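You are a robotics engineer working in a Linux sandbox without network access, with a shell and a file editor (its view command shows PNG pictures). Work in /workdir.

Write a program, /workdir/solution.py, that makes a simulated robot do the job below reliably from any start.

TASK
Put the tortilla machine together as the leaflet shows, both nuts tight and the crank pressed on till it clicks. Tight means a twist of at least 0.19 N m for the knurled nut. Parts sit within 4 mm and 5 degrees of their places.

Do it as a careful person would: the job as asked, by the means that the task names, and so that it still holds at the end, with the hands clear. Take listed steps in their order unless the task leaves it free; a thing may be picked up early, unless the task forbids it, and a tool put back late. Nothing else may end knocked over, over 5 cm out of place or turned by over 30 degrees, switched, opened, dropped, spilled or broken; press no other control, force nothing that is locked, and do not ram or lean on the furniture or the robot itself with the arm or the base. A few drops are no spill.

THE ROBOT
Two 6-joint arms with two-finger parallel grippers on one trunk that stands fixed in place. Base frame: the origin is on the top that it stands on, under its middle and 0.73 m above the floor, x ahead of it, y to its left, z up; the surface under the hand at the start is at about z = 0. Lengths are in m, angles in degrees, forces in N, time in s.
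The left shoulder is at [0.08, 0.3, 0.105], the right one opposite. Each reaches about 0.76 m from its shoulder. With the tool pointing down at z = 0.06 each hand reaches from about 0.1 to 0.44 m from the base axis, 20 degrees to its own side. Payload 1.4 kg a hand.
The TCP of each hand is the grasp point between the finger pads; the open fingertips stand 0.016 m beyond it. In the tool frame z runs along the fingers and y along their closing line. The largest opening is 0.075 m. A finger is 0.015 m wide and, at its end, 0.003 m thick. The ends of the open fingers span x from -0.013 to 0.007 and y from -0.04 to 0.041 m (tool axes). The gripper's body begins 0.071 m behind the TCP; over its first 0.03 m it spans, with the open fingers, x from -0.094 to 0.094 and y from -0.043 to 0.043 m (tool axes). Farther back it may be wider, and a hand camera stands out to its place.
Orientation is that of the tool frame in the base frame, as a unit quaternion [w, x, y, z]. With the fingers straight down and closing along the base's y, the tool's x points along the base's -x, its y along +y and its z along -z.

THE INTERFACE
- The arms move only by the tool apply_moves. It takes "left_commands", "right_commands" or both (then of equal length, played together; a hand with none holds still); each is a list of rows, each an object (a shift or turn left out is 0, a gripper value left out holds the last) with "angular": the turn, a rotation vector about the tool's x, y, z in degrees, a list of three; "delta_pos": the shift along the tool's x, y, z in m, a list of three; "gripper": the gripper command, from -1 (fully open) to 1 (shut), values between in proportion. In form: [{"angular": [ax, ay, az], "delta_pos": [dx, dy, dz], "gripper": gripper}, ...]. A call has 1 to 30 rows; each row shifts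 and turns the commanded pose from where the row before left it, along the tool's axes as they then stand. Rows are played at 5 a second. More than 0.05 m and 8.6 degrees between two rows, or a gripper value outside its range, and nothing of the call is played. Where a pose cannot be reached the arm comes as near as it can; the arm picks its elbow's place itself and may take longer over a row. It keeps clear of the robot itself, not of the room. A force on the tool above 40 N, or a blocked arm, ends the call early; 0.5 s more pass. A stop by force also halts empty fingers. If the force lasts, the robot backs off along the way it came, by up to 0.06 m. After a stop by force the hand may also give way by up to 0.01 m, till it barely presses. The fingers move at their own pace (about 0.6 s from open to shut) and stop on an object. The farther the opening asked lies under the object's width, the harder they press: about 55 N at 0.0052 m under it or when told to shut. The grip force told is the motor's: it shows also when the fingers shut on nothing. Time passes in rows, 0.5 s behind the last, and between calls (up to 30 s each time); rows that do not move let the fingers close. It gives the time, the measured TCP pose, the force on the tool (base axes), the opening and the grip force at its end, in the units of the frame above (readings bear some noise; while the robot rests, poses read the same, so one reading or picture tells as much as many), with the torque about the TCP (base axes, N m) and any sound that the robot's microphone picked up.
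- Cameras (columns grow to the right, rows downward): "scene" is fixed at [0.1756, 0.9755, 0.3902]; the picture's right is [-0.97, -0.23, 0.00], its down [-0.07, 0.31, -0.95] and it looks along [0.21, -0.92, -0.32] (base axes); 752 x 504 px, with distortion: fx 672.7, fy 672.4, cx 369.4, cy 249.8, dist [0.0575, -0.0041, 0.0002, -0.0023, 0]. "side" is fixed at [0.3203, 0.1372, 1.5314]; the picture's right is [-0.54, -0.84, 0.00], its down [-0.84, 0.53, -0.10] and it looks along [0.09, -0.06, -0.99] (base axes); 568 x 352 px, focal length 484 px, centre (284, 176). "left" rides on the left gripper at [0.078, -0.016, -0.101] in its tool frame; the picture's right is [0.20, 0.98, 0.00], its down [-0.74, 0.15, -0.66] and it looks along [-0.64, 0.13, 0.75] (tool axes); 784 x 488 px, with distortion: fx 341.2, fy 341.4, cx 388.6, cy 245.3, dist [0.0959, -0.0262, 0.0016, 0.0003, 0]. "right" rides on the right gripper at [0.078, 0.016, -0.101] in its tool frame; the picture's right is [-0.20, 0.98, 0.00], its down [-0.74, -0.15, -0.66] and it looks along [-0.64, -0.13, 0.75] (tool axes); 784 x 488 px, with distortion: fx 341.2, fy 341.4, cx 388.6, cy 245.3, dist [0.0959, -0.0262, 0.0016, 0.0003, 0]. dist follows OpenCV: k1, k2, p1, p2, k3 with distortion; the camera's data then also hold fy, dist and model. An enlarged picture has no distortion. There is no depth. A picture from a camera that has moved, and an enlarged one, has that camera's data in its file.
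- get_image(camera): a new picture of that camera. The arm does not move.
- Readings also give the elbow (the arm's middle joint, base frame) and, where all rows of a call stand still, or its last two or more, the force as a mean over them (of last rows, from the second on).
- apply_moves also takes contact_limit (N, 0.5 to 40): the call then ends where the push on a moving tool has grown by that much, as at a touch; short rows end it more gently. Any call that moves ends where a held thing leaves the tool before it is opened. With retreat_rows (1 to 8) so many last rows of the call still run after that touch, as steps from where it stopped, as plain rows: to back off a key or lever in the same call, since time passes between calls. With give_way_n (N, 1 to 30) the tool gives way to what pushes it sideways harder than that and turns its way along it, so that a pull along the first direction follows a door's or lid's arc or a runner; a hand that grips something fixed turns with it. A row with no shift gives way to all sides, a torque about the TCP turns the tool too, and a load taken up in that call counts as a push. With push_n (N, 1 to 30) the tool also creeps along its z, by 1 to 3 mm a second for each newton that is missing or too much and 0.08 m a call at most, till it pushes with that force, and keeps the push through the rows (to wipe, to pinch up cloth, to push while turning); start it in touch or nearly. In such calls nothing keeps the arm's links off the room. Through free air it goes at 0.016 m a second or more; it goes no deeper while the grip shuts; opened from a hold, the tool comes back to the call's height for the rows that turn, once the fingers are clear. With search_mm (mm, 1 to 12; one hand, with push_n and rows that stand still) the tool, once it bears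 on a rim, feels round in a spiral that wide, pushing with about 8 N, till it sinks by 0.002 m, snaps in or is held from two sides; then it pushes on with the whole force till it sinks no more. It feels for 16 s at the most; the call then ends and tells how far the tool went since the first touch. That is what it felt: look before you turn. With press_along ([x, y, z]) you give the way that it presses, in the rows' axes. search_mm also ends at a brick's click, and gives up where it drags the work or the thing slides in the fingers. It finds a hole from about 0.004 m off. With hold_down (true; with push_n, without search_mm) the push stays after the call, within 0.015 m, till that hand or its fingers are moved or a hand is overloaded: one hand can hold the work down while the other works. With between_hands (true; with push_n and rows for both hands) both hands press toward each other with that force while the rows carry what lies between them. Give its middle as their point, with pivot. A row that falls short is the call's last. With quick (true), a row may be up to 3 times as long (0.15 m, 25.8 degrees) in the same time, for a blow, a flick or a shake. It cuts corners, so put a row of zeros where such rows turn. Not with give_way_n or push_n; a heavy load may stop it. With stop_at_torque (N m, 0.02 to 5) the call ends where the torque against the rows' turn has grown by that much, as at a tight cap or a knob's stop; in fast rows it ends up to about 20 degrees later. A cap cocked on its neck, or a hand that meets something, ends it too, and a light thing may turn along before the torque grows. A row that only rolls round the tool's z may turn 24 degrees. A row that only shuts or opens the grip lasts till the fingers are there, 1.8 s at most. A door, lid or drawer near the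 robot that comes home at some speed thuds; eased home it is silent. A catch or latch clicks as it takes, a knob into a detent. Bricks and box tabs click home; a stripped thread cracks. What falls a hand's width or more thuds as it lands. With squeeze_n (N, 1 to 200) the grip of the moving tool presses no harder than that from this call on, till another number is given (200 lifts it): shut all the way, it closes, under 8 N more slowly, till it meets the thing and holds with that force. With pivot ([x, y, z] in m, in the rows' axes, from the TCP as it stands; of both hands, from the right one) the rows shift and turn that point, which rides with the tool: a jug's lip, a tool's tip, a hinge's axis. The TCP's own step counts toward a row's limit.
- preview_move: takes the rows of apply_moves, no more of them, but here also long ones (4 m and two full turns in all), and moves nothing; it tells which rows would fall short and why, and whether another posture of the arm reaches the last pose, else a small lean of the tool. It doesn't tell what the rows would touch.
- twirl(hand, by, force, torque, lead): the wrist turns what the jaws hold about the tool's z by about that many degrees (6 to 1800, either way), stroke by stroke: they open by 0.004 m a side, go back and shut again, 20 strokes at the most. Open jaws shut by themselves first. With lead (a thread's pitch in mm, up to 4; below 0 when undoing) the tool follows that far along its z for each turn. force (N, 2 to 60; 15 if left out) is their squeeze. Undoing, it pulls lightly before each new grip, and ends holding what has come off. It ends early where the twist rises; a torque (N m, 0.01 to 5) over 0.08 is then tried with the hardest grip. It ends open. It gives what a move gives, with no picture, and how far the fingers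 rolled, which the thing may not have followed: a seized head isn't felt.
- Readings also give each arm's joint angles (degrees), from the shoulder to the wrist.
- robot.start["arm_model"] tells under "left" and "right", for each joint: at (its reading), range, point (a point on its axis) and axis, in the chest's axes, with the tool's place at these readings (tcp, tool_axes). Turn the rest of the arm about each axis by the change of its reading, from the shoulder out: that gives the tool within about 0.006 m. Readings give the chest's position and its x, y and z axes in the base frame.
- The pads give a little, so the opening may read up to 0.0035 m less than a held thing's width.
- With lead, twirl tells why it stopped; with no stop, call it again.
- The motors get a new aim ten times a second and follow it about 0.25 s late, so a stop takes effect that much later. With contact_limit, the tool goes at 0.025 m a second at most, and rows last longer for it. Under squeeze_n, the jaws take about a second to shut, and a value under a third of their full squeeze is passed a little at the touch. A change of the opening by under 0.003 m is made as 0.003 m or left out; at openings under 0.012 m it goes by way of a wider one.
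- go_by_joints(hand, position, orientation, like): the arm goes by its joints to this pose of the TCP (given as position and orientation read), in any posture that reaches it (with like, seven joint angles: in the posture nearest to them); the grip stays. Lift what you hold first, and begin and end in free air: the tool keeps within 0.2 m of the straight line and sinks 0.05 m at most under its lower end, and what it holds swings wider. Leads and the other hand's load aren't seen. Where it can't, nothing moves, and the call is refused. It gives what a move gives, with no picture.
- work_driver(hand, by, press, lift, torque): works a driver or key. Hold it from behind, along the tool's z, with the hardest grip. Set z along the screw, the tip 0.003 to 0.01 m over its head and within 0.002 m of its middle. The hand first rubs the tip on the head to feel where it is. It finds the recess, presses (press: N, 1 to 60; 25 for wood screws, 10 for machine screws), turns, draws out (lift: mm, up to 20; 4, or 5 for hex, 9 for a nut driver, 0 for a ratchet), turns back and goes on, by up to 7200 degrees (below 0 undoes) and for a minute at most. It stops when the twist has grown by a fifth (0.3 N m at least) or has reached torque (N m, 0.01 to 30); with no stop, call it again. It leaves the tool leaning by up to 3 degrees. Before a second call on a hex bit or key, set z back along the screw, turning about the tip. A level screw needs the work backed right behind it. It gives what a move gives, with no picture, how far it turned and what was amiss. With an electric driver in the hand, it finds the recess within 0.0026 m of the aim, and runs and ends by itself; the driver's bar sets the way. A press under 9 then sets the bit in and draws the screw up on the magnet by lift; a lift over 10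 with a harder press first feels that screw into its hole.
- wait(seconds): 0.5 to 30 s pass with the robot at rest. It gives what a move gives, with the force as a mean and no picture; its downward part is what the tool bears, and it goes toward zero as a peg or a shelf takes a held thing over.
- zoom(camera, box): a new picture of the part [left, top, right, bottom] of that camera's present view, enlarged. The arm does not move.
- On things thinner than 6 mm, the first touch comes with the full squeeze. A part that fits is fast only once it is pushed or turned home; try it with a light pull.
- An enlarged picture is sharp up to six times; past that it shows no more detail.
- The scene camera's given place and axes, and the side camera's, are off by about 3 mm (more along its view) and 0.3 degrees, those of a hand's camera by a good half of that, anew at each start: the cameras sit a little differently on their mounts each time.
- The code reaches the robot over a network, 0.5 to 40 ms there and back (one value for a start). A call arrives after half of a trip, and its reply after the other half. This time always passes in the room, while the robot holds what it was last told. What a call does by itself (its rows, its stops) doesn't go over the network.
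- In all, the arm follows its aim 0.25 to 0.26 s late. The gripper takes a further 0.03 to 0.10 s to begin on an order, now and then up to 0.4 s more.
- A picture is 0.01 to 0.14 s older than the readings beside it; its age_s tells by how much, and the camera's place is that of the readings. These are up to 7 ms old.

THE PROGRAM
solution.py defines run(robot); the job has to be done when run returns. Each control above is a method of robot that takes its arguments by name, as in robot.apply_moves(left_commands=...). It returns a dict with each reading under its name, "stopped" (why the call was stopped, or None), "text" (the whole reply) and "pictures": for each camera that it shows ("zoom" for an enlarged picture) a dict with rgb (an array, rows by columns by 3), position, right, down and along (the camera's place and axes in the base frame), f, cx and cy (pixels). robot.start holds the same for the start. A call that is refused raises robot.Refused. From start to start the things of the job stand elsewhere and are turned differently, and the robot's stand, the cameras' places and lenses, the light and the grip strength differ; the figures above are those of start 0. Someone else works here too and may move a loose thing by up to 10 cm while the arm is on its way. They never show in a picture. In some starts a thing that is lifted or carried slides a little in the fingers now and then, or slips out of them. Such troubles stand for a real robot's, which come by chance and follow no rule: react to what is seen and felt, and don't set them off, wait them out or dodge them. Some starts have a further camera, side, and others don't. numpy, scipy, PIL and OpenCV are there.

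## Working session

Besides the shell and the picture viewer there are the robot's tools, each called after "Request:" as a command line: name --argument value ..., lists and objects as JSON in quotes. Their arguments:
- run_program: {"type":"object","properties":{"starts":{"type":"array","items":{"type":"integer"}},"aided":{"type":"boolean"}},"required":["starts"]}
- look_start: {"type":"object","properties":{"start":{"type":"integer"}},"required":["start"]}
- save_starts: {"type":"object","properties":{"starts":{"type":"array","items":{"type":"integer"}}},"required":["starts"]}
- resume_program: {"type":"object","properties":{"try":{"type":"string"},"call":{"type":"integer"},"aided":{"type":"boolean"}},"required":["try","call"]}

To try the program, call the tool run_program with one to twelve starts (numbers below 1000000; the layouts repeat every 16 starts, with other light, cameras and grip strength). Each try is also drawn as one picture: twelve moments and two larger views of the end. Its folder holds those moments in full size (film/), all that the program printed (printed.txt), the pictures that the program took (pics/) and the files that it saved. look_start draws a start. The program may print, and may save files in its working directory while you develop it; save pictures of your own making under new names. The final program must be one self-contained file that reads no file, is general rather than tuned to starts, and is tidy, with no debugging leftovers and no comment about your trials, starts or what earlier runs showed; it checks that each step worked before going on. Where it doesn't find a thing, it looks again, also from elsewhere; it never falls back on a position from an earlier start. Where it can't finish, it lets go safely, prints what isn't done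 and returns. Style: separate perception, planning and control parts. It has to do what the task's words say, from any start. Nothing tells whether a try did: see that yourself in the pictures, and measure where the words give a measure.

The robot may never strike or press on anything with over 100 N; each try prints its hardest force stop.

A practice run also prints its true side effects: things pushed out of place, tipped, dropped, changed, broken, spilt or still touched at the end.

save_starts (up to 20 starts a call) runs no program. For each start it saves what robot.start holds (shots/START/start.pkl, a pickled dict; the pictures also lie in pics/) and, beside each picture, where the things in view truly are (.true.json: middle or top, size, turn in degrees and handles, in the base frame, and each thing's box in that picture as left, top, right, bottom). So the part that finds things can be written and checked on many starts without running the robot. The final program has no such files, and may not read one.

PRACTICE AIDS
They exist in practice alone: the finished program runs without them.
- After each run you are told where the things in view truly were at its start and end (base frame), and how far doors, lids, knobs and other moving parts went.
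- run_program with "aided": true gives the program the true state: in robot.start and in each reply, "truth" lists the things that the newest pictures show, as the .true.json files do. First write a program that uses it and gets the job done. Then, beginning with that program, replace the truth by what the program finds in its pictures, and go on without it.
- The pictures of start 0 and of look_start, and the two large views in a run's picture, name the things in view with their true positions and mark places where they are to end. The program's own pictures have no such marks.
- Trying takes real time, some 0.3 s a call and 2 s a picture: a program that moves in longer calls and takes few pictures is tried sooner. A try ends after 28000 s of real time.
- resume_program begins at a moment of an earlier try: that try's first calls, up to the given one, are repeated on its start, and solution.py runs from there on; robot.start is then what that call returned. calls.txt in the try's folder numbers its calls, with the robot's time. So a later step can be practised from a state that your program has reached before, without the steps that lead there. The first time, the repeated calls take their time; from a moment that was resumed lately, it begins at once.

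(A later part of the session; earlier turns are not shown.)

```bash
cd /workdir; cat src/h_control.py; cat solution.py
```

```text
# =============================================================================
# Control: moving the hands and taking pictures
# =============================================================================

class Trouble(Exception):
    """A step went wrong; it may be tried again."""


class Hands:
    """Sends rows to the robot and keeps the world up to date with its readings."""

    FRICTION = np.array([0.25, 0.28, 0.18, 0.22, 0.28, 0.28])
    DITHER, FULL_OPENING = 0.5, 0.075

    def __init__(self, robot, world):
        self.robot, self.world, self.reply = robot, world, robot.start
        self.aim = {hand: read_pose(robot.start, hand) for hand in HANDS}
        self.wish = {hand: world.tools[hand].q for hand in HANDS}
        self.lead = {hand: np.zeros(6) for hand in HANDS}
        self.burden = {hand: (np.zeros(3), np.zeros(3)) for hand in HANDS}

    def call(self, control, **arguments):
        try:
            self.reply = getattr(self.robot, control)(**arguments)
        except self.robot.Refused as refusal:
            raise Trouble(f"the robot refused a move ({refusal})") from refusal
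        self.world.follow_reply(self.reply)
        return self.reply

    def bear(self, hand, point=np.zeros(3), force=np.zeros(3)):
        """From the next rows on, the soft joints brace themselves against a force on a point of the tool."""
        self.burden[hand] = point, force

    def command(self, hand):
        """The pose to be commanded so that the arm comes to the joint angles wished."""
        q = self.wish[hand]
        return forward(hand, q + self.lead[hand] - yielding(hand, q, *self.burden[hand]))

    def resume_from_reading(self, hand, share):
        """Shifts the belief about the commanded pose toward where the arm has come to rest."""
        self.wish[hand] = self.world.tools[hand].q
        self.aim[hand] = blend(self.aim[hand], self.command(hand), share)

    def rows(self, hand, joints, lead=True, quick=False):
        """Rows through those joint angles, each joint led by as much as its friction holds it back."""
        if slack(np.array(joints)).min() < -2:
            raise Trouble("a pose is out of reach")
        rows = []
        for q in joints:
            self.lead[hand] = lead * np.clip(self.lead[hand] + 2 * (q - self.wish[hand]), -self.FRICTION, self.FRICTION)
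            self.wish[hand] = q
            start, goal = self.aim[hand], self.command(hand)
            length, angle = gap(start, goal)
            for share in np.linspace(0, 1, 2 + int(max(length / 0.045, angle / (24 if quick else 8))))[1:]:
                step = to_twist(inverse(self.aim[hand]) @ blend(start, goal, share))
                self.aim[hand] = self.aim[hand] @ from_twist(step)
                rows.append({"delta_pos": step[:3].tolist(), "angular": np.degrees(step[3:]).tolist()})
        return rows

    def finger_row(self, opening):
        return {"gripper": float(np.clip(1 - 2 * opening / self.FULL_OPENING, -1, 1))}

    def send(self, hand, rows, **options):
        for first in range(0, len(rows), 30):
            stopped = self.call("apply_moves", **{hand + "_commands": rows[first:first + 30]}, **options)["stopped"]
            if stopped:
                self.lead[hand], self.wish[hand] = np.zeros(6), self.world.tools[hand].q
                self.aim[hand] = forward(hand, self.wish[hand])
                raise Trouble(f"the {hand} hand was stopped ({stopped})")

    def play(self, hand, joints, opening=None, pressing=False, lead=True):
        """Moves through joint angles; unless it presses on something, an error that is left is made up for later."""
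        rows = self.rows(hand, joints, lead)
        if opening is not None:
            rows[0].update(self.finger_row(opening))
        self.send(hand, rows)
        if not pressing:
            astray = gap(forward(hand, self.wish[hand]), forward(hand, self.world.tools[hand].q))[0]
            self.resume_from_reading(hand, 0.4 if astray < 2 * MM else 0.9)

    def travel(self, hand, path, opening=None, pace=34 * MM):
        """Follows a path of joint angles, starting and ending gently."""
        joints = []
        for a, b in zip([self.wish[hand], *path], path):
            count = int(stride(a, b) / pace) + 3
            shares = np.cumsum(np.minimum(np.minimum(np.arange(count) + 1, count - np.arange(count)), 3))
            joints += [a + share / shares[-1] * (b - a) for share in shares]
        self.play(hand, joints, opening)

    def glide(self, hand, goal, pace=8 * MM, **options):
        """Moves the tool along a straight line to a true pose."""
        tool = self.world.tools[hand]
        start = tool.pose_at(self.wish[hand])
        length, angle = gap(start, goal)
        shares = np.linspace(0, 1, 2 + int(max(length, angle * 2 * MM) / pace))[1:]
        self.play(hand, tool.joints_at(np.array([blend(start, goal, share) for share in shares])), **options)

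    def settle(self, hand, goal, within=0.5 * MM, tries=3):
        """Brings the tool to a true pose exactly; a fading dither frees the joints of their friction."""
        tool = self.world.tools[hand]
        if gap(tool.pose, goal)[0] > 5 * MM:
            self.glide(hand, goal)
        for _ in range(tries):
            length, angle = gap(tool.pose, goal)
            if length < within and angle < 0.4:
                break
            dither = self.DITHER * np.linspace(1, 0, 7) * (-1) ** np.arange(7)
            self.play(hand, tool.joints_at(goal) + dither[:, None] * [1, 1, -1, 1, 1, 1], lead=False)

    def relax(self, hand):
        """Takes back the part of the command that only presses."""
        self.play(hand, [self.world.tools[hand].q] * 2, lead=False)

    def set_fingers(self, hand, opening):
        """Opens or shuts the fingers and returns the opening that they come to."""
        self.send(hand, [self.finger_row(opening), {}])
        return self.reply[hand + "_opening"]

    def picture(self, hand):
        picture = self.robot.get_image(camera=hand)["pictures"][hand]
        self.world.follow_picture(hand, picture)
        return picture
import sys; sys.path.insert(0,'/workdir')
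from devrun import *
@guarded
def run(robot):
    job=begin(robot); survey(job); CUR['limit']=330
    w,hands=job.world,job.hands
    job.complete(job.seats[0]); save(job,'white')
    seat=job.seats[-1]; thing=w.all(CRANK)[0]
    grasp=job.approach(thing,seat); job.grasp=grasp; job.take(thing,grasp); job.insert(thing,seat,grasp); save(job,'inserted')
    hand=grasp.hand; tool=w.tools[hand]; true('crank','white','frame')
    goal=job.goal(thing,seat,grasp,-2*MM); q=tool.joints_at(goal); way=job.frame.pose[:3,1]; forces=[]
    for force in range(2,33,2):
        hands.bear(hand,thing.place[:3,3],-force*way-thing.kind.weight*EZ); hands.play(hand,[q]*2,pressing=True,lead=False); forces.append(force)
        d=pose(goal[:3,3])
        log(' press',force,mm(pose((tool.pose-goal)[:3,3],tool.pose[:3,:3]@goal[:3,:3].T)),hands.reply[hand+'_contact_force'],hands.reply[hand+'_wrist_torque'],'%.1f'%(tool.opening*1e3))
        heard='click' in hands.reply['text'].lower(); far=(tool.pose-goal)[:3,3]@way>12*MM
        if force%6==0 or heard or far: job.check_hold(thing,grasp); true('crank','white','frame')
        if heard or far: log(hands.reply['text']); break
    for force in forces[::-3][1:]+[0]:
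        hands.bear(hand,thing.place[:3,3],-force*way-thing.kind.weight*EZ); hands.play(hand,[tool.q if far else q],pressing=True,lead=False)
    hands.relax(hand); job.check_hold(thing,grasp); true('crank','white','frame'); save(job,'pressed')
    w.attach(thing,job.frame); job.let_go(hand,thing,grasp.grip); job.look(hand,thing,spread(2,3,2,3,25,3)); true('crank','white')
    robot.wait(seconds=3); job.look(hand); true('crank','white')
```

```bash
cd /workdir; cat src/a_geom.py src/b_models.py src/c_kin.py
```

```text
"""Assembles the tortilla machine.

The arms' readings are some millimetres and degrees off, so every grasp and every
fit is steered by the hand cameras: solid models of the parts and of the frame are
matched to the edges in the pictures, and the hand is moved by what is left over.
"""
import functools
import itertools

import cv2
import numpy as np
from scipy.spatial import ConvexHull
from scipy.spatial.transform import Rotation

cv2.setNumThreads(1)

MM = 0.001
HANDS = ("left", "right")
EX, EY, EZ = np.eye(3)


# =============================================================================
# Geometry: poses and solids
# =============================================================================

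def unit(v):
    v = np.asarray(v, float)
    return v / (np.linalg.norm(v, axis=-1, keepdims=True) + 1e-12)


def pose(position=(0, 0, 0), rotation=None):
    out = np.eye(4)
    out[:3, 3] = position
    if rotation is not None:
        out[:3, :3] = rotation
    return out


def shift(x=0.0, y=0.0, z=0.0):
    return pose((x, y, z))


def turn(x=0.0, y=0.0, z=0.0):
    """The pose that turns by a rotation vector given in degrees."""
    return pose(rotation=cv2.Rodrigues(np.radians([x, y, z]))[0])


def inverse(t):
    return pose(-t[:3, :3].T @ t[:3, 3], t[:3, :3].T)


def carry(t, points):
    return np.asarray(points) @ t[:3, :3].T + t[:3, 3]


def from_twist(twist):
    """Pose from three shifts (m) and a rotation vector (rad)."""
    return pose(twist[:3], cv2.Rodrigues(np.array(twist[3:], float))[0])


def to_twist(t):
    return np.r_[t[:3, 3], Rotation.from_matrix(t[:3, :3]).as_rotvec()]


def gap(a, b):
    """Distance (m) and angle (degrees) between two poses."""
    twist = to_twist(inverse(a) @ b)
    return np.linalg.norm(twist[:3]), np.degrees(np.linalg.norm(twist[3:]))


def blend(a, b, share):
    out = a @ from_twist(np.r_[0, 0, 0, to_twist(inverse(a) @ b)[3:] * share])
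    out[:3, 3] = a[:3, 3] + share * (b[:3, 3] - a[:3, 3])
    return out


def heading(t):
    return np.degrees(np.arctan2(t[1, 0], t[0, 0]))


def spread(*sigmas):
    """Covariance of a twist from three lengths (mm) and three angles (degrees)."""
    return np.diag(np.r_[np.array(sigmas[:3]) * MM, np.radians(sigmas[3:])] ** 2)


def adjoint(t):
    """Maps a twist in the axes of t to the same motion in the outer axes."""
    rot, (x, y, z) = t[:3, :3], t[:3, 3]
    out = np.zeros((6, 6))
    out[:3, :3] = out[3:, 3:] = rot
    out[:3, 3:] = np.array([[0, -z, y], [z, 0, -x], [-y, x, 0]]) @ rot
    return out


class Solid:
    """A convex solid, given by its corners in millimetres."""

    def __init__(self, corners, tone=None, outline=True):
        self.corners = np.asarray(corners, float) * MM
        self.tone = tone
        self.outline = outline
        hull = ConvexHull(self.corners)
        _, first, face = np.unique(np.round(hull.equations * [1, 1, 1, 10], 4) + 0.0, axis=0,
                                   return_index=True, return_inverse=True)
        self.planes = hull.equations[first]
        self.triangles, self.normals = self.corners[hull.simplices], hull.equations[:, :3]
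        self.volume = hull.volume
        self.edges = [(*np.delete(hull.simplices[i], k), face[i], face[j])
                      for i, near in enumerate(hull.neighbors) for k, j in enumerate(near)
                      if i < j and hull.equations[i, :3] @ hull.equations[j, :3] < 0.9999]


def box(xs, ys, zs, *tone, **options):
    return Solid(list(itertools.product(xs, ys, zs)), *tone, **options)


def tapered(layers, *tone, **options):
    """The hull of level rectangles, each given as (xs, ys, z)."""
    return Solid([(x, y, z) for xs, ys, z in layers for x in xs for y in ys], *tone, **options)


def circle(axis, centre, radius, level, sides):
    angles = np.arange(sides) * 2 * np.pi / sides
    flat = np.c_[np.cos(angles), np.sin(angles)] * radius + centre
    return np.insert(flat, axis, level, axis=1)


def turned(axis, profile, *tone, centre=(0, 0), sides=24, **options):
    """A solid of revolution; its profile lists (level along the axis, radius)."""
    return Solid(np.vstack([circle(axis, centre, r, level, sides) for level, r in profile]), *tone, **options)


class Shape:
    """Solids and the rims of their holes, with points sampled on edges and faces."""

    CREASE = np.cos(np.radians(28))

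    def __init__(self, solids, holes=(), spacing=2.5 * MM):
        self.solids = solids
        self.planes = np.vstack([s.planes for s in solids])
        self.starts = np.cumsum([0] + [len(s.planes) for s in solids[:-1]])
        self.corners = np.vstack([s.corners for s in solids])
        self.centre = (self.corners.min(0) + self.corners.max(0)) / 2
        self.half_size = np.ptp(self.corners, axis=0) / 2
        self.radius = np.linalg.norm(self.corners - self.centre, axis=1).max()
        ends, normals, owner, nodes = [], [], [], []
        for k, solid in enumerate(solids):
            base = sum(map(len, nodes))
            nodes.append(solid.corners)
            for i, j, f, g in solid.edges if solid.outline else ():
                ends.append((base + i, base + j))
                normals.append(solid.planes[[f, g], :3])
                owner.append(k)
        for axis, centre, radius, level, facing in holes:
            base = sum(map(len, nodes))
            nodes.append(circle(axis, centre, radius, level, 24) * MM)
            for i in range(24):
                ends.append((base + i, base + (i + 1) % 24))
                normals.append(np.eye(3)[[axis, axis]] * facing)
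                owner.append(-1)
        self.nodes = np.vstack(nodes)
        self._sample(np.array(ends, int).reshape(-1, 2), np.array(normals).reshape(-1, 2, 3),
                     np.array(owner, int), spacing)
        self._sprinkle()

    def _sprinkle(self, count=500):
        triangles = np.vstack([s.triangles for s in self.solids])
        normals = np.vstack([s.normals for s in self.solids])
        tones = np.concatenate([[s.tone or ""] * len(s.triangles) for s in self.solids])
        areas = np.linalg.norm(np.cross(*(triangles[:, 1:] - triangles[:, :1]).swapaxes(0, 1)), axis=1)
        chance = np.random.default_rng(0)
        picks = chance.choice(len(areas), count, p=areas / areas.sum())
        spots = np.einsum("ij,ijk->ik", chance.dirichlet((1, 1, 1), count), triangles[picks])
        keep = self.depth(spots + 0.3 * MM * normals[picks]) < 0
        self.spots, self.spot_normals, self.spot_tones = spots[keep], normals[picks][keep], tones[picks][keep]

    def _sample(self, ends, normals, owner, spacing):
        length = np.linalg.norm(self.nodes[ends[:, 1]] - self.nodes[ends[:, 0]], axis=1)
        count = np.maximum(np.round(length / spacing), 1).astype(int)
        edge = np.repeat(np.arange(len(ends)), count)
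        share = (np.arange(len(edge)) - np.repeat(np.cumsum(count) - count, count) + 0.5) / count[edge]
        a, b = self.nodes[ends[edge, 0]], self.nodes[ends[edge, 1]]
        points = a + share[:, None] * (b - a)
        n1, n2 = normals[edge, 0], normals[edge, 1]
        cosine = np.sum(n1 * n2, axis=1, keepdims=True)
        past1, past2 = unit(n2 - cosine * n1), unit(n1 - cosine * n2)
        probe = 0.15 * MM
        beside1 = self.depth(points + probe * (past1 - 0.3 * n1)) > 0
        beside2 = self.depth(points + probe * (past2 - 0.3 * n2)) > 0
        outside = self.depth(points + probe * unit(n1 + n2)) > 0
        hole = owner[edge] < 0
        crease = cosine[:, 0] < self.CREASE
        free = ~outside & ~(crease & (beside1 | beside2))
        nook = crease & outside & (beside1 ^ beside2)
        keep = hole | free | nook
        self.points, self.along = points[keep], unit(b - a)[keep]
        self.normal1, self.normal2 = n1[keep], n2[keep]
        self.sharp, self.nook = (crease | hole)[keep], (nook & ~hole)[keep]
        self.owner, self.edge = owner[edge][keep], edge[keep]
        self.ends, self.share = ends[edge][keep], share[keep]
        self.length = (length / count)[edge][keep]

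    def depth(self, points):
        """How deep points lie inside the shape; outside, about minus their distance."""
        heights = points @ self.planes[:, :3].T + self.planes[:, 3]
        return -np.maximum.reduceat(heights, self.starts, axis=1).min(axis=1)

    def hides(self, eye, points, grow=-0.12 * MM):
        """Which points the shape hides from the eye, all in its own axes."""
        rays = points - eye
        reach = np.clip(rays @ (self.centre - eye) / np.sum(rays * rays, axis=1), 0, 1)
        near = np.linalg.norm(eye + reach[:, None] * rays - self.centre, axis=1) < self.radius + abs(grow)
        hidden = np.zeros(len(points), bool)
        if near.any():
            rate = rays[near] @ self.planes[:, :3].T
            rate[np.abs(rate) < 1e-12] = 1e-12
            meet = (grow - self.planes[:, 3] - self.planes[:, :3] @ eye) / rate
            enter = np.maximum.reduceat(np.where(rate < 0, meet, 0.0), self.starts, axis=1)
            leave = np.minimum.reduceat(np.where(rate > 0, meet, 1.0), self.starts, axis=1)
            hidden[near] = (np.maximum(enter, 0.0) < np.minimum(leave, 1.0)).any(axis=1)
        return hidden


# =============================================================================
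# Models: the parts (in millimetres) and how the leaflet puts them together
# =============================================================================
# The machine's axes: origin on the table midway between the side walls, x from the
# open front to the back stop, y along the rollers toward the gears, z up.

SIDES = (-1, 1)
WALL_Y, WALL_TOP, SLOT_X, AXLE_Z = 68.4, 105.0, 23.55, 79.8
BAR_TOP, STUD_TOP = 112.8, 123.0


def span(side, a, b):
    return sorted((side * a, side * b))


def chamfered(xs, ys, z0, z1, cut, length, *tone):
    """A block whose end at z1 is cut back by cut over the given length."""
    inner = [(low + cut, high - cut) for low, high in (xs, ys)]
    return tapered([(xs, ys, z0), (xs, ys, z1 - np.sign(z1 - z0) * length), (*inner, z1)], *tone)


def frame_shape():
    solids = [box((-74.8, 74.8), (-79.2, 104.4), (0, 11.8), "red"), box((58.7, 66.5), (-62.1, 62.1), (11.8, 25.2), "red")]
    for side in SIDES:
        wall = span(side, 62.4, 74.4)
        solids.append(box((-50, 50), wall, (11.8, 74.8), "red"))
        solids += [chamfered(xs, wall, 74.8, WALL_TOP, 0.85, 3.2, "red")
                   for xs in ((-50, -29.35), (-17.8, 17.8), (29.35, 50))]
        solids.append(turned(2, [(WALL_TOP, 2.9), (STUD_TOP - 1, 2.9), (STUD_TOP, 2.1)],
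                             centre=(0, side * WALL_Y), sides=16))
        solids.append(box(span(side, 53.9, 60.1), (86.6, 103.5), (11.8, 49.7), "red"))
        solids += [box(span(side, 46.1, 53.9), ys, (11.8, 49.7), "red") for ys in ((86.6, 92.5), (97.7, 103.5))]
    return Shape(solids)


def roller_shape(tone, shaft_end):
    return Shape([turned(1, [(-60, 21.5), (-58.5, 23), (58.5, 23), (60, 21.5)], tone, sides=32),
                  turned(1, [(shaft_end, 4.2), (shaft_end + 1, 4.95), (78, 4.95)], sides=16),
                  turned(1, [(78, 23.2), (85.5, 23.2)], "brass", sides=20)], spacing=2 * MM)


def cradle_shape():
    ends = [span(side, 63, 72.8) for side in SIDES]
    return Shape([box((-11.9, 11.9), ys, (-27, -5), "wood") for ys in ends]
                 + [box(span(side, 5.7, 11.9), ys, (-5, 3.6), "wood") for ys in ends for side in SIDES])


def bar_shape():
    feet = [chamfered(span(side, 18.55, 28.45), (-5.65, 5.65), 18.9, 0, 0.7, 1.7, "brass") for side in SIDES]
    return Shape([box((-50, 50), (-9, 9), (18.9, 26.7), "steel")] + feet,
                 [(2, (x, 0), 4.0, z, facing) for x in (-40, 0, 40) for z, facing in ((26.7, 1), (18.9, -1))],
                 spacing=1.5 * MM)


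def nut_shape():
    return Shape([turned(2, [(4.9, 12.4), (15, 12.4)], "brass", sides=32), turned(2, [(0, 7.05), (4.9, 7.05)], "brass")],
                 [(2, (0, 0), 3.3, 15, 1), (2, (0, 0), 3.3, 0, -1)], spacing=1.2 * MM)


def guard_shape():
    return Shape([box((-53, 53), (-2, 2), (0, 98.6), "yellow"), box((-44.1, 44.1), (-10, -2), (95.1, 98.6), "yellow")],
                 spacing=2 * MM)


def holder_shape():
    return Shape([box((-34.8, 34.8), span(side, 2.5, 10.6), (0, 24), "wood") for side in SIDES])


def hopper_shape():
    solids = []
    for side in SIDES:
        end, length = span(side, 48.05, 51.05), (-48.05, 48.05)
        solids += [box(span(side, 33.9, 36.9), length, (28, 52), "steel"), box((-36.9, 36.9), end, (28, 52), "steel"),
                   box((-39.8, 39.8), end, (11.1, 28), "steel"),
                   tapered([((-26, 26), end, 11.1), ((-20, 20), end, 2.1)], "steel"),
                   tapered([(span(side, 33.9, 36.9), length, 28), (span(side, 17, 20), length, 2.1)], "steel"),
                   box(span(side, 35, 45), (-74, 74), (8, 11.1), "steel")]
        solids += [turned(2, [(0, 1.8), (1.5, 3), (8, 3)], centre=(side * 40, y), sides=16) for y in (-68.2, 68.2)]
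    return Shape(solids, spacing=2 * MM)


def lid_shape():
    return Shape([box((-38, 38), (-52, 52), (7.8, 12), "brown"),
                  chamfered((-33, 33), (-47.3, 47.3), 7.8, 0, 1.5, 1.5, "brown"),
                  turned(2, [(12, 9.85), (24, 9.85)], "brown"),
                  turned(2, [(24, 9.85), (28.3, 12.7), (33.2, 12.3), (34, 11)], "brown")], spacing=2 * MM)


def slide_shape():
    return Shape([box((-62, 62), (-60.5, 60.5), (0, 4), "white"), box((59, 62), (-57.5, 57.5), (4, 10.4), "white"),
                  chamfered((-61.8, -56), (-19.2, 19.2), 4, 29.5, 1, 1, "black")]
                 + [box((-62, 62), span(side, 57.5, 60.5), (4, 10.4), "white") for side in SIDES], spacing=2 * MM)


def crank_shape():
    """Origin in the mouth of the bore, the arm along x."""
    return Shape([turned(1, [(-26, 10.05), (0, 10.05)], "steel"), box((0, 54), (-25.2, -20.4), (-5.7, 5.7), "steel"),
                  turned(1, [(-26.4, 7), (-20.4, 7)], "brown", centre=(52.2, 0)),
                  turned(1, [(-66, 9), (-65, 10), (-29.4, 10), (-26.4, 7)], "brown", centre=(52.2, 0))],
                 [(1, (0, 0), 5.45, 0, 1)], spacing=1.5 * MM)


def rack_shape():
    """The towel rack on the wall behind the table: four arms, two with cloths; origin under its hinge."""
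    solids = []
    for z, bearing, cloth in ((250, 143.2, 55), (280, 175, None), (310, 211.5, 105), (340, 111, None)):
        arm = [turned(0, [(15, 5.5), (392, 5.5)], "steel", centre=(0, z), sides=12),
               turned(0, [(391, 5), (397, 9), (403, 9), (409, 4)], "black", centre=(0, z), sides=12)]
        if cloth:
            arm.append(tapered([((110, 350), (-9, 9), z + 9), ((100, 360), (-28, 28), cloth)], outline=False))
        solids += [Solid(carry(turn(z=bearing), part.corners / MM), part.tone, part.outline) for part in arm]
    return Shape(solids, spacing=4 * MM)


def gripper_shape(opening):
    """The fingers and the slide behind them, in the tool's axes."""
    layers = (((-6, 5.8), (0, 2.95), 15.5), ((-27, 7.3), (0, 6.55), -12.1),
              ((-44.3, 7.2), (1.6, 14.6), -31.6), ((-62, 7.5), (2.3, 21.4), -48.5))
    solids = [box((-90, 10), (-44, 44), (-78, -52), outline=False)]
    for side in SIDES:
        half = opening / MM / 2
        placed = [(xs, span(side, half + a, half + b), z) for xs, (a, b), z in layers]
        solids += [tapered(placed[k:k + 2], "black") for k in range(3)]
        solids.append(box((-90, 9.5), span(side, half + 1.3, half + 22.4), (-71, -48.5), outline=False))
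    return Shape(solids, spacing=1.5 * MM)


def at(x=0.0, y=0.0, z=0.0):
    return shift(x * MM, y * MM, z * MM)


class Kind:
    """A kind of part: its shape, the turns that leave it the same, the ways it can lie, and its weight (N)."""

    def __init__(self, name, shape, same=(), lies=(), axis=None, weight=0.0):
        self.name, self.shape, self.axis, self.weight = name, shape, axis, weight
        self.same = [np.eye(4), *same]
        self.rests = [self.resting(way) for way in (np.eye(4), *lies)]
        levers = np.sqrt(np.sum(shape.half_size ** 2) - shape.half_size ** 2)
        about = adjoint(pose(shape.centre))
        self.floor = about @ spread(0.15, 0.15, 0.15, *np.degrees(0.3 * MM / levers)) @ about.T

    def resting(self, way):
        """The pose of the part turned that way, its middle over the origin, on the plane z = 0."""
        middle = carry(way, self.shape.centre)
        return shift(-middle[0], -middle[1], -carry(way, self.shape.corners)[:, 2].min()) @ way


HALF_TURN = [turn(z=180)]
FRAME = Kind("frame", frame_shape())
BOARD = Kind("board", Shape([box((-125, 125), (-150, 150), (0, 8), "wood")], spacing=5 * MM), HALF_TURN)
RACK = Kind("towel rack", rack_shape())
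CRADLE = Kind("cradle", cradle_shape())
HOLDER = Kind("holder", holder_shape())
WHITE = Kind("white roller", roller_shape("white", -99.5), axis=1, weight=3.0)
BLUE = Kind("blue roller", roller_shape("blue", -77.5), axis=1, weight=3.0)
BAR = Kind("bearing bar", bar_shape(), HALF_TURN, [turn(x=80), turn(x=180)], weight=0.6)
NUT = Kind("nut", nut_shape(), lies=[turn(x=25), turn(x=50), turn(x=85), turn(x=180)], axis=2, weight=0.4)
GUARD = Kind("gear guard", guard_shape(), lies=[turn(x=-90), turn(x=85)], weight=0.6)
HOPPER = Kind("hopper", hopper_shape(), HALF_TURN, [turn(y=79), turn(x=180)], weight=1.8)
LID = Kind("lid", lid_shape(), HALF_TURN, [turn(y=139)], weight=0.4)
SLIDE = Kind("slide", slide_shape(), lies=[turn(y=171)], weight=0.9)
CRANK = Kind("crank", crank_shape(), lies=[turn(x=180)], weight=0.6)

STANDS = {WHITE: CRADLE, BLUE: CRADLE, GUARD: HOLDER}
STORED = {kind: Kind(kind.name, Shape(kind.shape.solids + stand.shape.solids)) for kind, stand in STANDS.items()}


# =============================================================================
# Models: the arms
# =============================================================================

LIMITS = np.array([[-148, 148], [-88, 118], [2, 175], [-88, 88], [2, 178], [-118, 118]], float)
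COMPLIANCE = np.array([0.72, 0.72, 0.72, 5.7, 5.7, 5.7])  # degrees per N m
UPPER_ARM, FOREARM, WRIST, TOOL = 0.264, (0.245, 0.06), 0.074, (0.044, 0.0, 0.1663)


def side_of(hand):
    return 1 if hand == "left" else -1


def other_hand(hand):
    return HANDS[hand == HANDS[0]]


def arm_base(hand):
    return np.array([0.06, 0.3 * side_of(hand), 0.105])


def arm_frames(hand, q):
    """Poses of shoulder, elbow, the two wrist joints and the tool at joint angles q (degrees)."""
    side = side_of(hand)
    shoulder = pose(arm_base(hand)) @ turn(z=-side * q[0]) @ shift(0.02) @ turn(y=q[1])
    elbow = shoulder @ shift(z=UPPER_ARM) @ turn(y=q[2] - 90)
    bend = elbow @ shift(FOREARM[0], 0, FOREARM[1]) @ turn(y=q[3])
    swivel = bend @ shift(WRIST) @ turn(z=side * (q[4] - 90)) @ turn(y=90)
    return shoulder, elbow, bend, swivel, swivel @ turn(z=-side * q[5]) @ shift(*TOOL)


def forward(hand, q):
    return arm_frames(hand, q)[-1]


def joints_for(hand, tools):
    """Joint angles (degrees) for one tool pose or a stack of them; NaN where out of reach."""
    side, axes = side_of(hand), tools[..., :3, :3]
    wrist = tools[..., :3, 3] - axes @ TOOL - arm_base(hand)
    yaw = np.arctan2(wrist[..., 1], wrist[..., 0])
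    cos, sin = np.cos(yaw)[..., None], np.sin(yaw)[..., None]
    ahead = cos * axes[..., 0, :] + sin * axes[..., 1, :]
    across, up = cos * axes[..., 1, :] - sin * axes[..., 0, :], axes[..., 2, :]
    dip = np.arctan2(-up[..., 2], ahead[..., 2])
    reach = np.hypot(wrist[..., 0], wrist[..., 1]) - 0.02 - WRIST * np.cos(dip)
    height = wrist[..., 2] + WRIST * np.sin(dip)
    far = np.hypot(reach, height)
    corner = (UPPER_ARM ** 2 + far ** 2 - np.hypot(*FOREARM) ** 2) / (2 * UPPER_ARM * far)
    lean = np.arctan2(reach, height) - np.arccos(np.where(np.abs(corner) < 0.995, corner, np.nan))
    slope = (np.arctan2(UPPER_ARM * np.cos(lean) - height, reach - UPPER_ARM * np.sin(lean))
             + np.arctan2(FOREARM[1], FOREARM[0]))
    normal = np.sin(dip)[..., None] * ahead + np.cos(dip)[..., None] * up
    roll = np.arctan2(normal[..., 1], -normal[..., 0])
    swing = np.arcsin(np.clip(across[..., 2], -1, 1))
    return np.degrees(np.stack([-side * yaw, lean, slope - lean + np.pi / 2, dip - slope,
                                np.pi / 2 + side * swing, -side * roll], axis=-1))


def slack(q):
    """Degrees left to the nearest joint limit."""
    return np.nan_to_num(np.minimum(q - LIMITS[:, 0], LIMITS[:, 1] - q).min(axis=-1), nan=-99.0)


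def joint_twists(hand, q):
    """The tool's twist, in its own axes, for one degree of each joint."""
    back = inverse(forward(hand, q))
    return np.array([to_twist(back @ forward(hand, q + 0.01 * step)) * 100 for step in np.eye(6)]).T


def yielding(hand, q, point, force):
    """How far (degrees) the joints give way to a force, in the base's axes, on a point in the tool's axes."""
    local = forward(hand, q)[:3, :3].T @ force
    return COMPLIANCE * np.degrees(np.r_[local, np.cross(point, local)] @ joint_twists(hand, q))


def bending(q):
    """How the joints' offsets and their sag under the links' weight add to the angles read."""
    lean, slope, dip = np.moveaxis(np.radians(np.cumsum(q[..., 1:4], axis=-1) - [0, 104, 90]), -1, 0)
    out = np.zeros(q.shape + (11,))
    out[..., :6] = np.eye(6)
    out[..., 1, 6] = np.sin(lean)
    out[..., 1, 7] = out[..., 2, 8] = np.cos(slope)
    out[..., 2, 9] = out[..., 3, 10] = np.cos(dip)
    return out


def read_pose(reading, hand):
    w, x, y, z = reading[hand + "_orientation"]
    return pose(reading[hand + "_position"], Rotation.from_quat([x, y, z, w]).as_matrix())


def camera_pose(picture):
    left, _, right = np.linalg.svd(np.c_[picture["right"], picture["down"], picture["along"]])
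    return pose(picture["position"], left @ right)
```

```bash
cd /workdir; cat src/e_world.py src/f_sight.py
```

```text
# =============================================================================
# Perception: where arms, cameras and things are believed to be
# =============================================================================

class Body:
    """Something with an uncertain place in its parent's axes (no parent: the base frame)."""

    def __init__(self, cells, place, parent=None, kind=None):
        self.cells, self.place, self.parent, self.kind = cells, place, parent, kind

    @property
    def pose(self):
        return self.place if self.parent is None else self.parent.pose @ self.place

    def rates(self, size):
        """The body's twist for a change of each of the filter's values."""
        out = np.zeros((6, size)) if self.parent is None else adjoint(inverse(self.place)) @ self.parent.rates(size)
        out[:, self.cells] += np.eye(6)
        return out

    def correct(self, change):
        self.place = self.place @ from_twist(change[self.cells])


class Tool(Body):
    """A hand: its reading, bent by the joints' offsets and sag, shifted, and a small rest that drifts."""

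    REST, PLAY = spread(1.2, 1.2, 1.2, 0.3, 0.3, 0.3), spread(0.3, 0.3, 0.3, 0.08, 0.08, 0.08)
    BEND, OFFSET = np.diag([1.0, 1.0, 1.0, 9.0, 9.0, 9.0] + [0.5] * 5), np.eye(3) * (15 * MM) ** 2

    def __init__(self, hand, extend, reading):
        super().__init__(extend(self.REST), np.eye(4))
        self.hand, self.opening = hand, reading[hand + "_opening"]
        self.bend, self.bend_cells = np.zeros(11), extend(self.BEND)
        self.offset, self.offset_cells = np.zeros(3), extend(self.OFFSET)
        self.q = joints_for(hand, read_pose(reading, hand))

    @property
    def pose(self):
        return self.pose_at(self.q)

    def true_joints(self, q):
        return q + bending(q) @ self.bend

    def pose_at(self, q):
        return pose(self.offset) @ forward(self.hand, self.true_joints(q)) @ self.place

    def joints_at(self, tools):
        """The joint readings at which the tool truly has that pose, or those poses."""
        true = joints_for(self.hand, pose(-self.offset) @ tools @ inverse(self.place))
        return true - bending(true - bending(true) @ self.bend) @ self.bend

    def rates(self, size):
        out = super().rates(size)
        out[:, self.bend_cells] = joint_twists(self.hand, self.true_joints(self.q)) @ bending(self.q)
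        out[:3, self.offset_cells] = self.pose[:3, :3].T
        return out

    def correct(self, change):
        super().correct(change)
        self.bend, self.offset = self.bend + change[self.bend_cells], self.offset + change[self.offset_cells]


class World:
    """A Kalman filter over both arms, their cameras and all things found."""

    FLOOR = spread(0.15, 0.15, 0.15, 0.12, 0.12, 0.12)

    def __init__(self, start):
        self.cov, self.bodies, self.things, self.rack = np.zeros((0, 0)), [], [], None
        self.tools, self.cameras, self.told_mounts = {}, {}, {}
        for hand in HANDS:
            tool = Tool(hand, self.extend, start)
            mount = inverse(read_pose(start, hand)) @ camera_pose(start["pictures"][hand])
            self.tools[hand], self.told_mounts[hand] = tool, mount
            self.cameras[hand] = Body(self.extend(spread(1.5, 1.5, 2, 0.2, 0.2, 0.2)), mount, tool)
            self.bodies += [tool, self.cameras[hand]]
            self.learn(None, tool, Match(tool.pose, np.linalg.inv(spread(4, 4, 4, 30, 30, 30))))

    def extend(self, cov):
        old = len(self.cov)
        self.cov = np.pad(self.cov, (0, len(cov)))
        self.cov[old:, old:] = cov
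        return slice(old, len(self.cov))

    def add(self, kind, place, cov, parent=None):
        thing = Body(self.extend(cov), place, parent, kind)
        self.bodies.append(thing)
        self.things.append(thing)
        return thing

    def forget(self, thing):
        self.things = [other for other in self.things if thing not in (other, other.parent)]

    def all(self, kind):
        return [thing for thing in self.things if thing.kind is kind]

    def load(self, hand):
        return next((thing for thing in self.things if thing.parent is self.tools[hand]), None)

    def follow(self, hand, read):
        """Takes over a tool's pose as read; what was learnt of the hand's rest fades as it moves."""
        tool, q = self.tools[hand], joints_for(hand, read)
        if np.isnan(q).any():
            return
        travel = np.linalg.norm(q - tool.q)
        kept = np.exp(-(travel / 45) ** 1.5)
        tool.q, tool.place = q, from_twist(to_twist(tool.place) * kept)
        self.cov[tool.cells] *= kept
        self.cov[:, tool.cells] *= kept
        self.loosen(tool, (1 - kept ** 2) * Tool.REST + min(travel / 0.5, 1) ** 2 * Tool.PLAY)

    def follow_reply(self, reply):
        for hand, tool in self.tools.items():
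            self.follow(hand, read_pose(reply, hand))
            tool.opening = reply[hand + "_opening"]

    def follow_picture(self, hand, picture):
        self.follow(hand, camera_pose(picture) @ inverse(self.told_mounts[hand]))

    def loosen(self, body, cov):
        self.cov[body.cells, body.cells] += cov

    def reset(self, thing, place, cov, parent=None):
        thing.place, thing.parent = place, parent
        self.cov[thing.cells] = 0
        self.cov[:, thing.cells] = 0
        self.loosen(thing, cov)

    def attach(self, thing, parent):
        """Lets the thing go with another parent from where it is now."""
        place, rates = self.between(parent, thing)
        change = np.eye(len(self.cov))
        change[thing.cells] = rates
        thing.place, thing.parent, self.cov = place, parent, change @ self.cov @ change.T

    def between(self, outer, inner):
        """The pose of one body in the axes of another, and its rates."""
        if outer is None:
            return inner.pose, inner.rates(len(self.cov))
        place = inverse(outer.pose) @ inner.pose
        return place, inner.rates(len(self.cov)) - adjoint(inverse(place)) @ outer.rates(len(self.cov))

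    def doubt(self, outer, inner):
        rates = self.between(outer, inner)[1]
        return rates @ self.cov @ rates.T

    def surprise(self, outer, inner, found):
        """How many standard deviations a match lies from what was expected."""
        off = to_twist(inverse(self.between(outer, inner)[0]) @ found.place)
        weight = self._terms(outer, inner, found)[1]
        return np.sqrt(abs(off @ np.linalg.solve(np.eye(6) + weight @ self.doubt(outer, inner), weight @ off)))

    def learn(self, outer, inner, found):
        """Takes in a measured pose of one body in the axes of another."""
        total = np.zeros(len(self.cov))
        for _ in range(3):
            rates, weight, pull = self._terms(outer, inner, found)
            gain = self.cov @ rates.T @ np.linalg.inv(np.eye(6) + weight @ rates @ self.cov @ rates.T)
            change = gain @ (pull + weight @ rates @ total) - total
            total += change
            for body in self.bodies:
                body.correct(change)
        self.cov = self.cov - gain @ weight @ rates @ self.cov
        self.cov = (self.cov + self.cov.T) / 2

    def _terms(self, outer, inner, found):
        place, rates = self.between(outer, inner)
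        soften = np.linalg.inv(np.eye(6) + found.knowledge @ (self.FLOOR if inner.kind is None else inner.kind.floor))
        off = to_twist(inverse(place) @ found.place)
        return rates, soften @ found.knowledge, soften @ (found.knowledge @ off + found.pull)


# =============================================================================
# Perception: finding things and keeping track of them
# =============================================================================

TABLE = ((0.08, 0.66), (-0.72, 0.72))
WALL = ((0.75, 0.95), (-0.7, 0.1), (-0.01, 0.015))
WANTED = {FRAME: 1, SLIDE: 1, BLUE: 1, HOPPER: 1, GUARD: 1, WHITE: 1, LID: 1, BAR: 2, NUT: 2, CRANK: 1}
FIXED = (FRAME, BOARD, CRADLE, HOLDER)


@functools.lru_cache(maxsize=None)
def gripper_at(millimetres):
    return gripper_shape(millimetres * MM)


def in_level_axes(place, cov):
    """A covariance given in the base's axes, about the pose's origin, in the pose's own axes."""
    back = adjoint(pose(rotation=place[:3, :3].T))
    return back @ cov @ back.T


def first(entry):
    return entry[0]


def upright(place, height):
    return shift(*place[:2, 3], height) @ turn(z=heading(place))


def nearest_twin(kind, place, like):
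    """Of the poses that look the same, the one nearest to another."""
    if kind.axis is not None:
        swing = np.cross(like[:3, kind.axis], place[:3, kind.axis])
        angle = np.arctan2(np.linalg.norm(swing), like[:3, kind.axis] @ place[:3, kind.axis])
        return pose(place[:3, 3], turn(*np.degrees(angle) * unit(swing))[:3, :3] @ like[:3, :3])
    return min((place @ same for same in kind.same), key=lambda twin: gap(twin, like)[1])


class Sight:
    """Reads pictures into the world."""

    FAIR, GOOD, SURE, PROOF = 0.3, 0.4, 0.5, 0.12
    WINDOW = spread(8, 8, 8, 4, 4, 4)

    def __init__(self, world, start):
        self.world, self.casts, self.stands = world, {hand: [] for hand in HANDS}, {}
        for hand in HANDS:
            self.calibrate(hand, start["pictures"][hand])

    def view(self, hand, picture):
        return View(picture, np.median(self.casts[hand], axis=0) if self.casts[hand] else (1, 1, 1))

    def calibrate(self, hand, picture):
        """The empty fingers show how the camera sits on the hand, and its colour cast."""
        world, view = self.world, View(picture)
        tool, camera = world.tools[hand], world.cameras[hand]
        fingers = gripper_shape(tool.opening)
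        found = match(view, fingers, world.between(camera, tool)[0], world.doubt(camera, tool) + World.FLOOR)
        if found.merit > self.SURE and world.surprise(camera, tool, found) < 5:
            world.learn(camera, tool, found)
        place = world.between(camera, tool)[0]
        spots = fingers.spots[facing_spots(fingers, inverse(place)[:3, 3])]
        colours = view.rgb[view.cells(carry(place, spots[in_sight(view, fingers, place, spots, ())]))] + 1.0
        self.casts[hand].append(np.median(colours / colours.mean(axis=1, keepdims=True), axis=0))

    def hands_before(self, hand):
        back = inverse(self.world.cameras[hand].pose)
        return [(gripper_at(round(tool.opening / MM)), back @ tool.pose, (0.7 if name == hand else 8) * MM)
                for name, tool in self.world.tools.items()]

    def things_before(self, camera, but=None):
        return [(thing.kind.shape, inverse(camera) @ thing.pose, 0.3 * MM) for thing in self.world.things
                if thing is not but and thing.kind is not BOARD]

    def track(self, hand, view, thing, slack=None, loose=None):
        """Matches a thing where it is expected; with slack, the thing or the loose body may have shifted that much."""
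        world, camera = self.world, self.world.cameras[hand]
        shape, guess = thing.kind.shape, world.between(camera, thing)[0]
        covers = self.hands_before(hand) + self.things_before(camera.pose, thing)
        cov = np.linalg.inv(np.linalg.inv(world.doubt(camera, thing) + 4 * thing.kind.floor) + np.linalg.inv(self.WINDOW))
        found, least = match(view, shape, guess, cov, covers), self.FAIR if isinstance(thing.parent, Tool) else self.GOOD

        def likely(candidate):
            return candidate.credible(least) and world.surprise(camera, thing, candidate) < 5

        if slack is not None and found.length and not (thing.kind is FRAME and found.merit > 0.6 and likely(found)):
            lever = adjoint(inverse(world.between(loose or thing, thing)[0]))
            wide = max((match(view, shape, guess, cov + share * lever @ slack @ lever.T, covers) for share in (0.15, 1)),
                       key=lambda other: other.merit)
            if wide.credible(least) and (wide.merit > found.merit + 0.05 or not likely(found)):
                found = wide
                if world.surprise(camera, thing, found) > 2.5:
                    world.loosen(loose or thing, slack)
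        if likely(found):
            world.learn(camera, thing, found)
            found.taken = True
        return found

    def track_all(self, hand, view, sought=None, slack=None):
        """Tracks the things in view, the frame first; returns the match of the one sought."""
        world, matches = self.world, {}
        camera = inverse(world.cameras[hand].pose)
        for thing in sorted(world.things, key=lambda thing: (thing.kind is not FRAME, thing is not sought,
                                                             -thing.kind.shape.radius)):
            middle = carry(camera @ thing.pose, thing.kind.shape.centre)
            if thing is sought:
                matches[thing] = self.track(hand, view, thing, slack)
            elif thing.kind is FRAME:
                self.track(hand, view, thing, 6 * Tool.REST, world.tools[hand])
            elif np.linalg.norm(middle) < (0.5 if sought is None else 0.3) and middle[2] > 0:
                self.track(hand, view, thing)
        return matches.get(sought)

    def register(self, shots):
        """Places the cameras of earlier pictures by the things known so far."""
        world = self.world
        now = {hand: forward(hand, tool.q) for hand, tool in world.tools.items()}
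        for shot in nearest_first(shots, carry(world.all(FRAME)[0].pose, FRAME.shape.centre)):
            world.follow(shot.hand, shot.read)
            self.track_all(shot.hand, shot.view)
            shot.camera, shot.doubt = world.cameras[shot.hand].pose, world.doubt(None, world.cameras[shot.hand])
        for hand, read in now.items():
            world.follow(hand, read)

    def discover(self, shots, kind, rests, area=TABLE):
        """Searches pictures for one more thing of a kind, and believes it if they agree on it."""
        guesses = []
        for shot in shots:
            shot.covers = shot.hands + self.things_before(shot.camera)
            free = shot.view.free_of([cover[:2] for cover in shot.covers])
            guesses += [guess for rest in rests for guess in scan(shot.view, shot.camera, kind, rest, area, free)]
        guesses = [(score, place) for score, place in guesses if not self.taken(kind, place)]
        votes = [score + sum(s ** 3 for s, other in guesses if alike(kind, place, other, 1.6)) for score, place in guesses]
        chosen = []
        for k in np.argsort(votes)[::-1]:
            if len(chosen) < 3 + len(rests) and not any(alike(kind, guesses[k][1], other) for other in chosen):
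                chosen.append(guesses[k][1])
        if not chosen:
            return None
        tilt = 0.3 if kind is FRAME or kind in STORED.values() else max(5, np.degrees(3.5 * MM / kind.shape.radius))
        best = max((verify(shots, kind, place, tilt) for place in chosen), key=first)
        if len(kind.same) == 1 and kind is not NUT:
            reverse = pose(best[1][:3, 3], turn(z=180)[:3, :3] @ best[1][:3, :3])
            best = max(best, verify(shots, kind, reverse, tilt), key=first)
        if tilt > 1 and best[1][2, 2] > 0.9:
            middle = carry(best[1], kind.shape.centre)
            flat = shift(*middle[:2], 6 * MM) @ turn(z=heading(best[1])) @ kind.rests[0]
            evidence, *found = verify(shots, kind, flat, 0.7)
            best = max(best, (1.1 * evidence, *found), key=first)
        evidence, place, cov = best
        if evidence < self.PROOF or self.taken(kind, place):
            return None
        if kind is FRAME:
            return self.world.add(kind, upright(place, 0), spread(30, 30, 0.1, 0.05, 0.05, 10))
        return self.add(kind, place, 2 * cov + in_level_axes(place, spread(4, 4, 2, 0.2, 0.2, 1)))

    def add(self, kind, place, cov):
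        """A new thing, as uncertain as the frame and by that much more."""
        frame = self.world.all(FRAME)[0]
        thing = self.world.add(kind, inverse(frame.pose) @ place, cov, frame)
        self.world.attach(thing, None)
        return thing

    def discover_boards(self, shots):
        """Finds the boards in a plan of the table that shows where the pictures saw wood."""
        step, (xs, ys) = 2.5 * MM, TABLE
        grid = np.stack(np.meshgrid(np.arange(*xs, step), np.arange(*ys, step), [8 * MM]), axis=-1)[:, :, 0]
        votes = []
        for shot in shots:
            shot.covers = shot.hands + self.things_before(shot.camera)
            seen = carry(inverse(shot.camera), grid)
            cells = shot.view.cells(seen)
            shown = shot.view.free_of([cover[:2] for cover in shot.covers])[cells] & (seen[..., 2] > 0.05)
            votes.append(shown * (2 * shot.view.tone("wood")[cells].astype(float) - 1) / np.sum(seen ** 2, axis=-1))
        plan = np.tanh(np.sum(votes, axis=0) / 10).astype(np.float32)
        half = int(BOARD.shape.radius / step) + 1
        outline = BOARD.shape.corners[[0, 2, 6, 4]]
        masks = [cv2.fillConvexPoly(np.zeros((2 * half + 1,) * 2, np.float32),
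                                    np.round(carry(turn(z=yaw), outline)[:, :2] / step + half).astype(np.int32), 1)
                 for yaw in range(0, 180, 3)]
        scores = np.array([cv2.filter2D(plan, -1, mask / mask.sum(), borderType=cv2.BORDER_CONSTANT) for mask in masks])
        for _ in range(5):
            k, row, column = np.unravel_index(scores.argmax(), scores.shape)
            evidence, place, _ = verify(shots, BOARD, shift(*grid[row, column, :2]) @ turn(z=3 * k), 0.3)
            if evidence > self.PROOF:
                self.add(BOARD, upright(place, 0), spread(4, 4, 0.1, 0.05, 0.05, 1))
            if len(self.world.all(BOARD)) == 2:
                break
            scores[:, np.linalg.norm(grid - grid[row, column], axis=-1) < (0.25 if evidence > self.PROOF else 0.1)] = -1

    def discover_rack(self, shots):
        """Finds the towel rack on the wall behind the table, in pictures that look level."""
        self.register(shots)
        grid = np.stack(np.meshgrid(*(np.arange(*ends, 0.01) for ends in WALL)), axis=-1).reshape(-1, 3)
        samples, scores = np.tile(sketch(RACK.shape, 160, 15, 90)[0], (len(grid), 1)), 0.0
        for shot in shots:
            back, free = inverse(shot.camera), shot.view.free_of([cover[:2] for cover in shot.hands])
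            scores += edge_fit(shot.view, np.where(free, shot.view.edge_map(9), np.nan), RACK.shape, back, samples,
                               grid @ back[:3, :3].T) / len(shots)
        evidence, place, _ = max((verify(shots, RACK, pose(grid[k]), 0.3) for k in np.argsort(-scores)[:4]), key=first)
        if scores.max() > 0.3 and evidence > 0:
            self.world.rack = upright(place, 0)

    def discover_stored(self, shots, kind):
        """Finds a part that stands in its holder, and notes the holder too."""
        thing = self.discover(shots, STORED[kind], STORED[kind].rests)
        if thing is not None:
            thing.kind = kind
            thing.place = upright(thing.place, thing.place[2, 3])
            self.stands[kind] = self.world.add(STANDS[kind], np.eye(4), World.FLOOR, thing)
        return thing

    def missing(self):
        return [kind for kind, count in WANTED.items() for _ in range(count - len(self.world.all(kind)))]

    def discover_missing(self, shots, area=TABLE):
        """Searches the pictures for all that is not yet known, the plainest things first."""
        for kind in self.missing():
            if kind is not FRAME and not self.world.all(FRAME):
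                return
            thing = self.discover_stored(shots, kind) if kind in STANDS and kind not in self.stands else None
            for rests in (kind.rests[:1], kind.rests[1:]):
                if thing is None and rests:
                    thing = self.discover(shots, kind, rests, area)
            if thing is not None and kind in (FRAME, HOPPER) and area is TABLE:
                self.register(shots)
        if not self.world.all(BOARD):
            self.discover_boards(shots)
        self.register(shots)

    def taken(self, kind, place):
        """Whether a known thing already fills that place."""
        middle = carry(place, kind.shape.centre)
        return any(np.linalg.norm(carry(thing.pose, thing.kind.shape.centre) - middle)
                   < 0.35 * min(kind.shape.radius, thing.kind.shape.radius) + 4 * MM
                   for thing in self.world.things if thing.kind is not BOARD)


class Shot:
    """A picture kept for searching, with the camera's place and the hands that block it."""

    def __init__(self, sight, hand, view):
        world = sight.world
        self.hand, self.view, self.read = hand, view, forward(hand, world.tools[hand].q)
        self.camera, self.doubt = world.cameras[hand].pose, world.doubt(None, world.cameras[hand])
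        self.hands = self.covers = sight.hands_before(hand)


def nearest_first(shots, point):
    """The pictures in the order of how near and how central they show a point."""
    offsets = [carry(inverse(shot.camera), point) for shot in shots]
    return [shots[k] for k in np.argsort([np.linalg.norm(offset) + np.hypot(*offset[:2]) for offset in offsets])]


def verify(shots, kind, place, tilt):
    """Refines a guess picture by picture; returns the evidence for it, its pose and covariance."""
    cov, evidence = in_level_axes(place, spread(7, 7, 1 if kind in FIXED else 5, tilt, tilt, max(tilt, 7))), 0.0
    for shot in nearest_first(shots, carry(place, kind.shape.centre))[:7]:
        back = inverse(shot.camera)
        lever = adjoint(inverse(place) @ shot.camera)
        blur = lever @ shot.doubt @ lever.T + World.FLOOR
        found = match(shot.view, kind.shape, back @ place, cov + blur, shot.covers)
        whole = 7 * kind.shape.radius * shot.view.focus[0] / 0.3
        evidence += (found.merit - 0.45) * ramp(found.length, 0.1 * whole, 0.7 * whole)
        if found.merit > 0.4:
            soften = np.linalg.inv(np.eye(6) + found.knowledge @ blur)
            pull = soften @ (found.knowledge @ to_twist(inverse(back @ place) @ found.place) + found.pull)
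            cov = np.linalg.inv(np.linalg.inv(cov) + soften @ found.knowledge)
            place = place @ from_twist(cov @ pull)
    return evidence, place, (cov + cov.T) / 2
```

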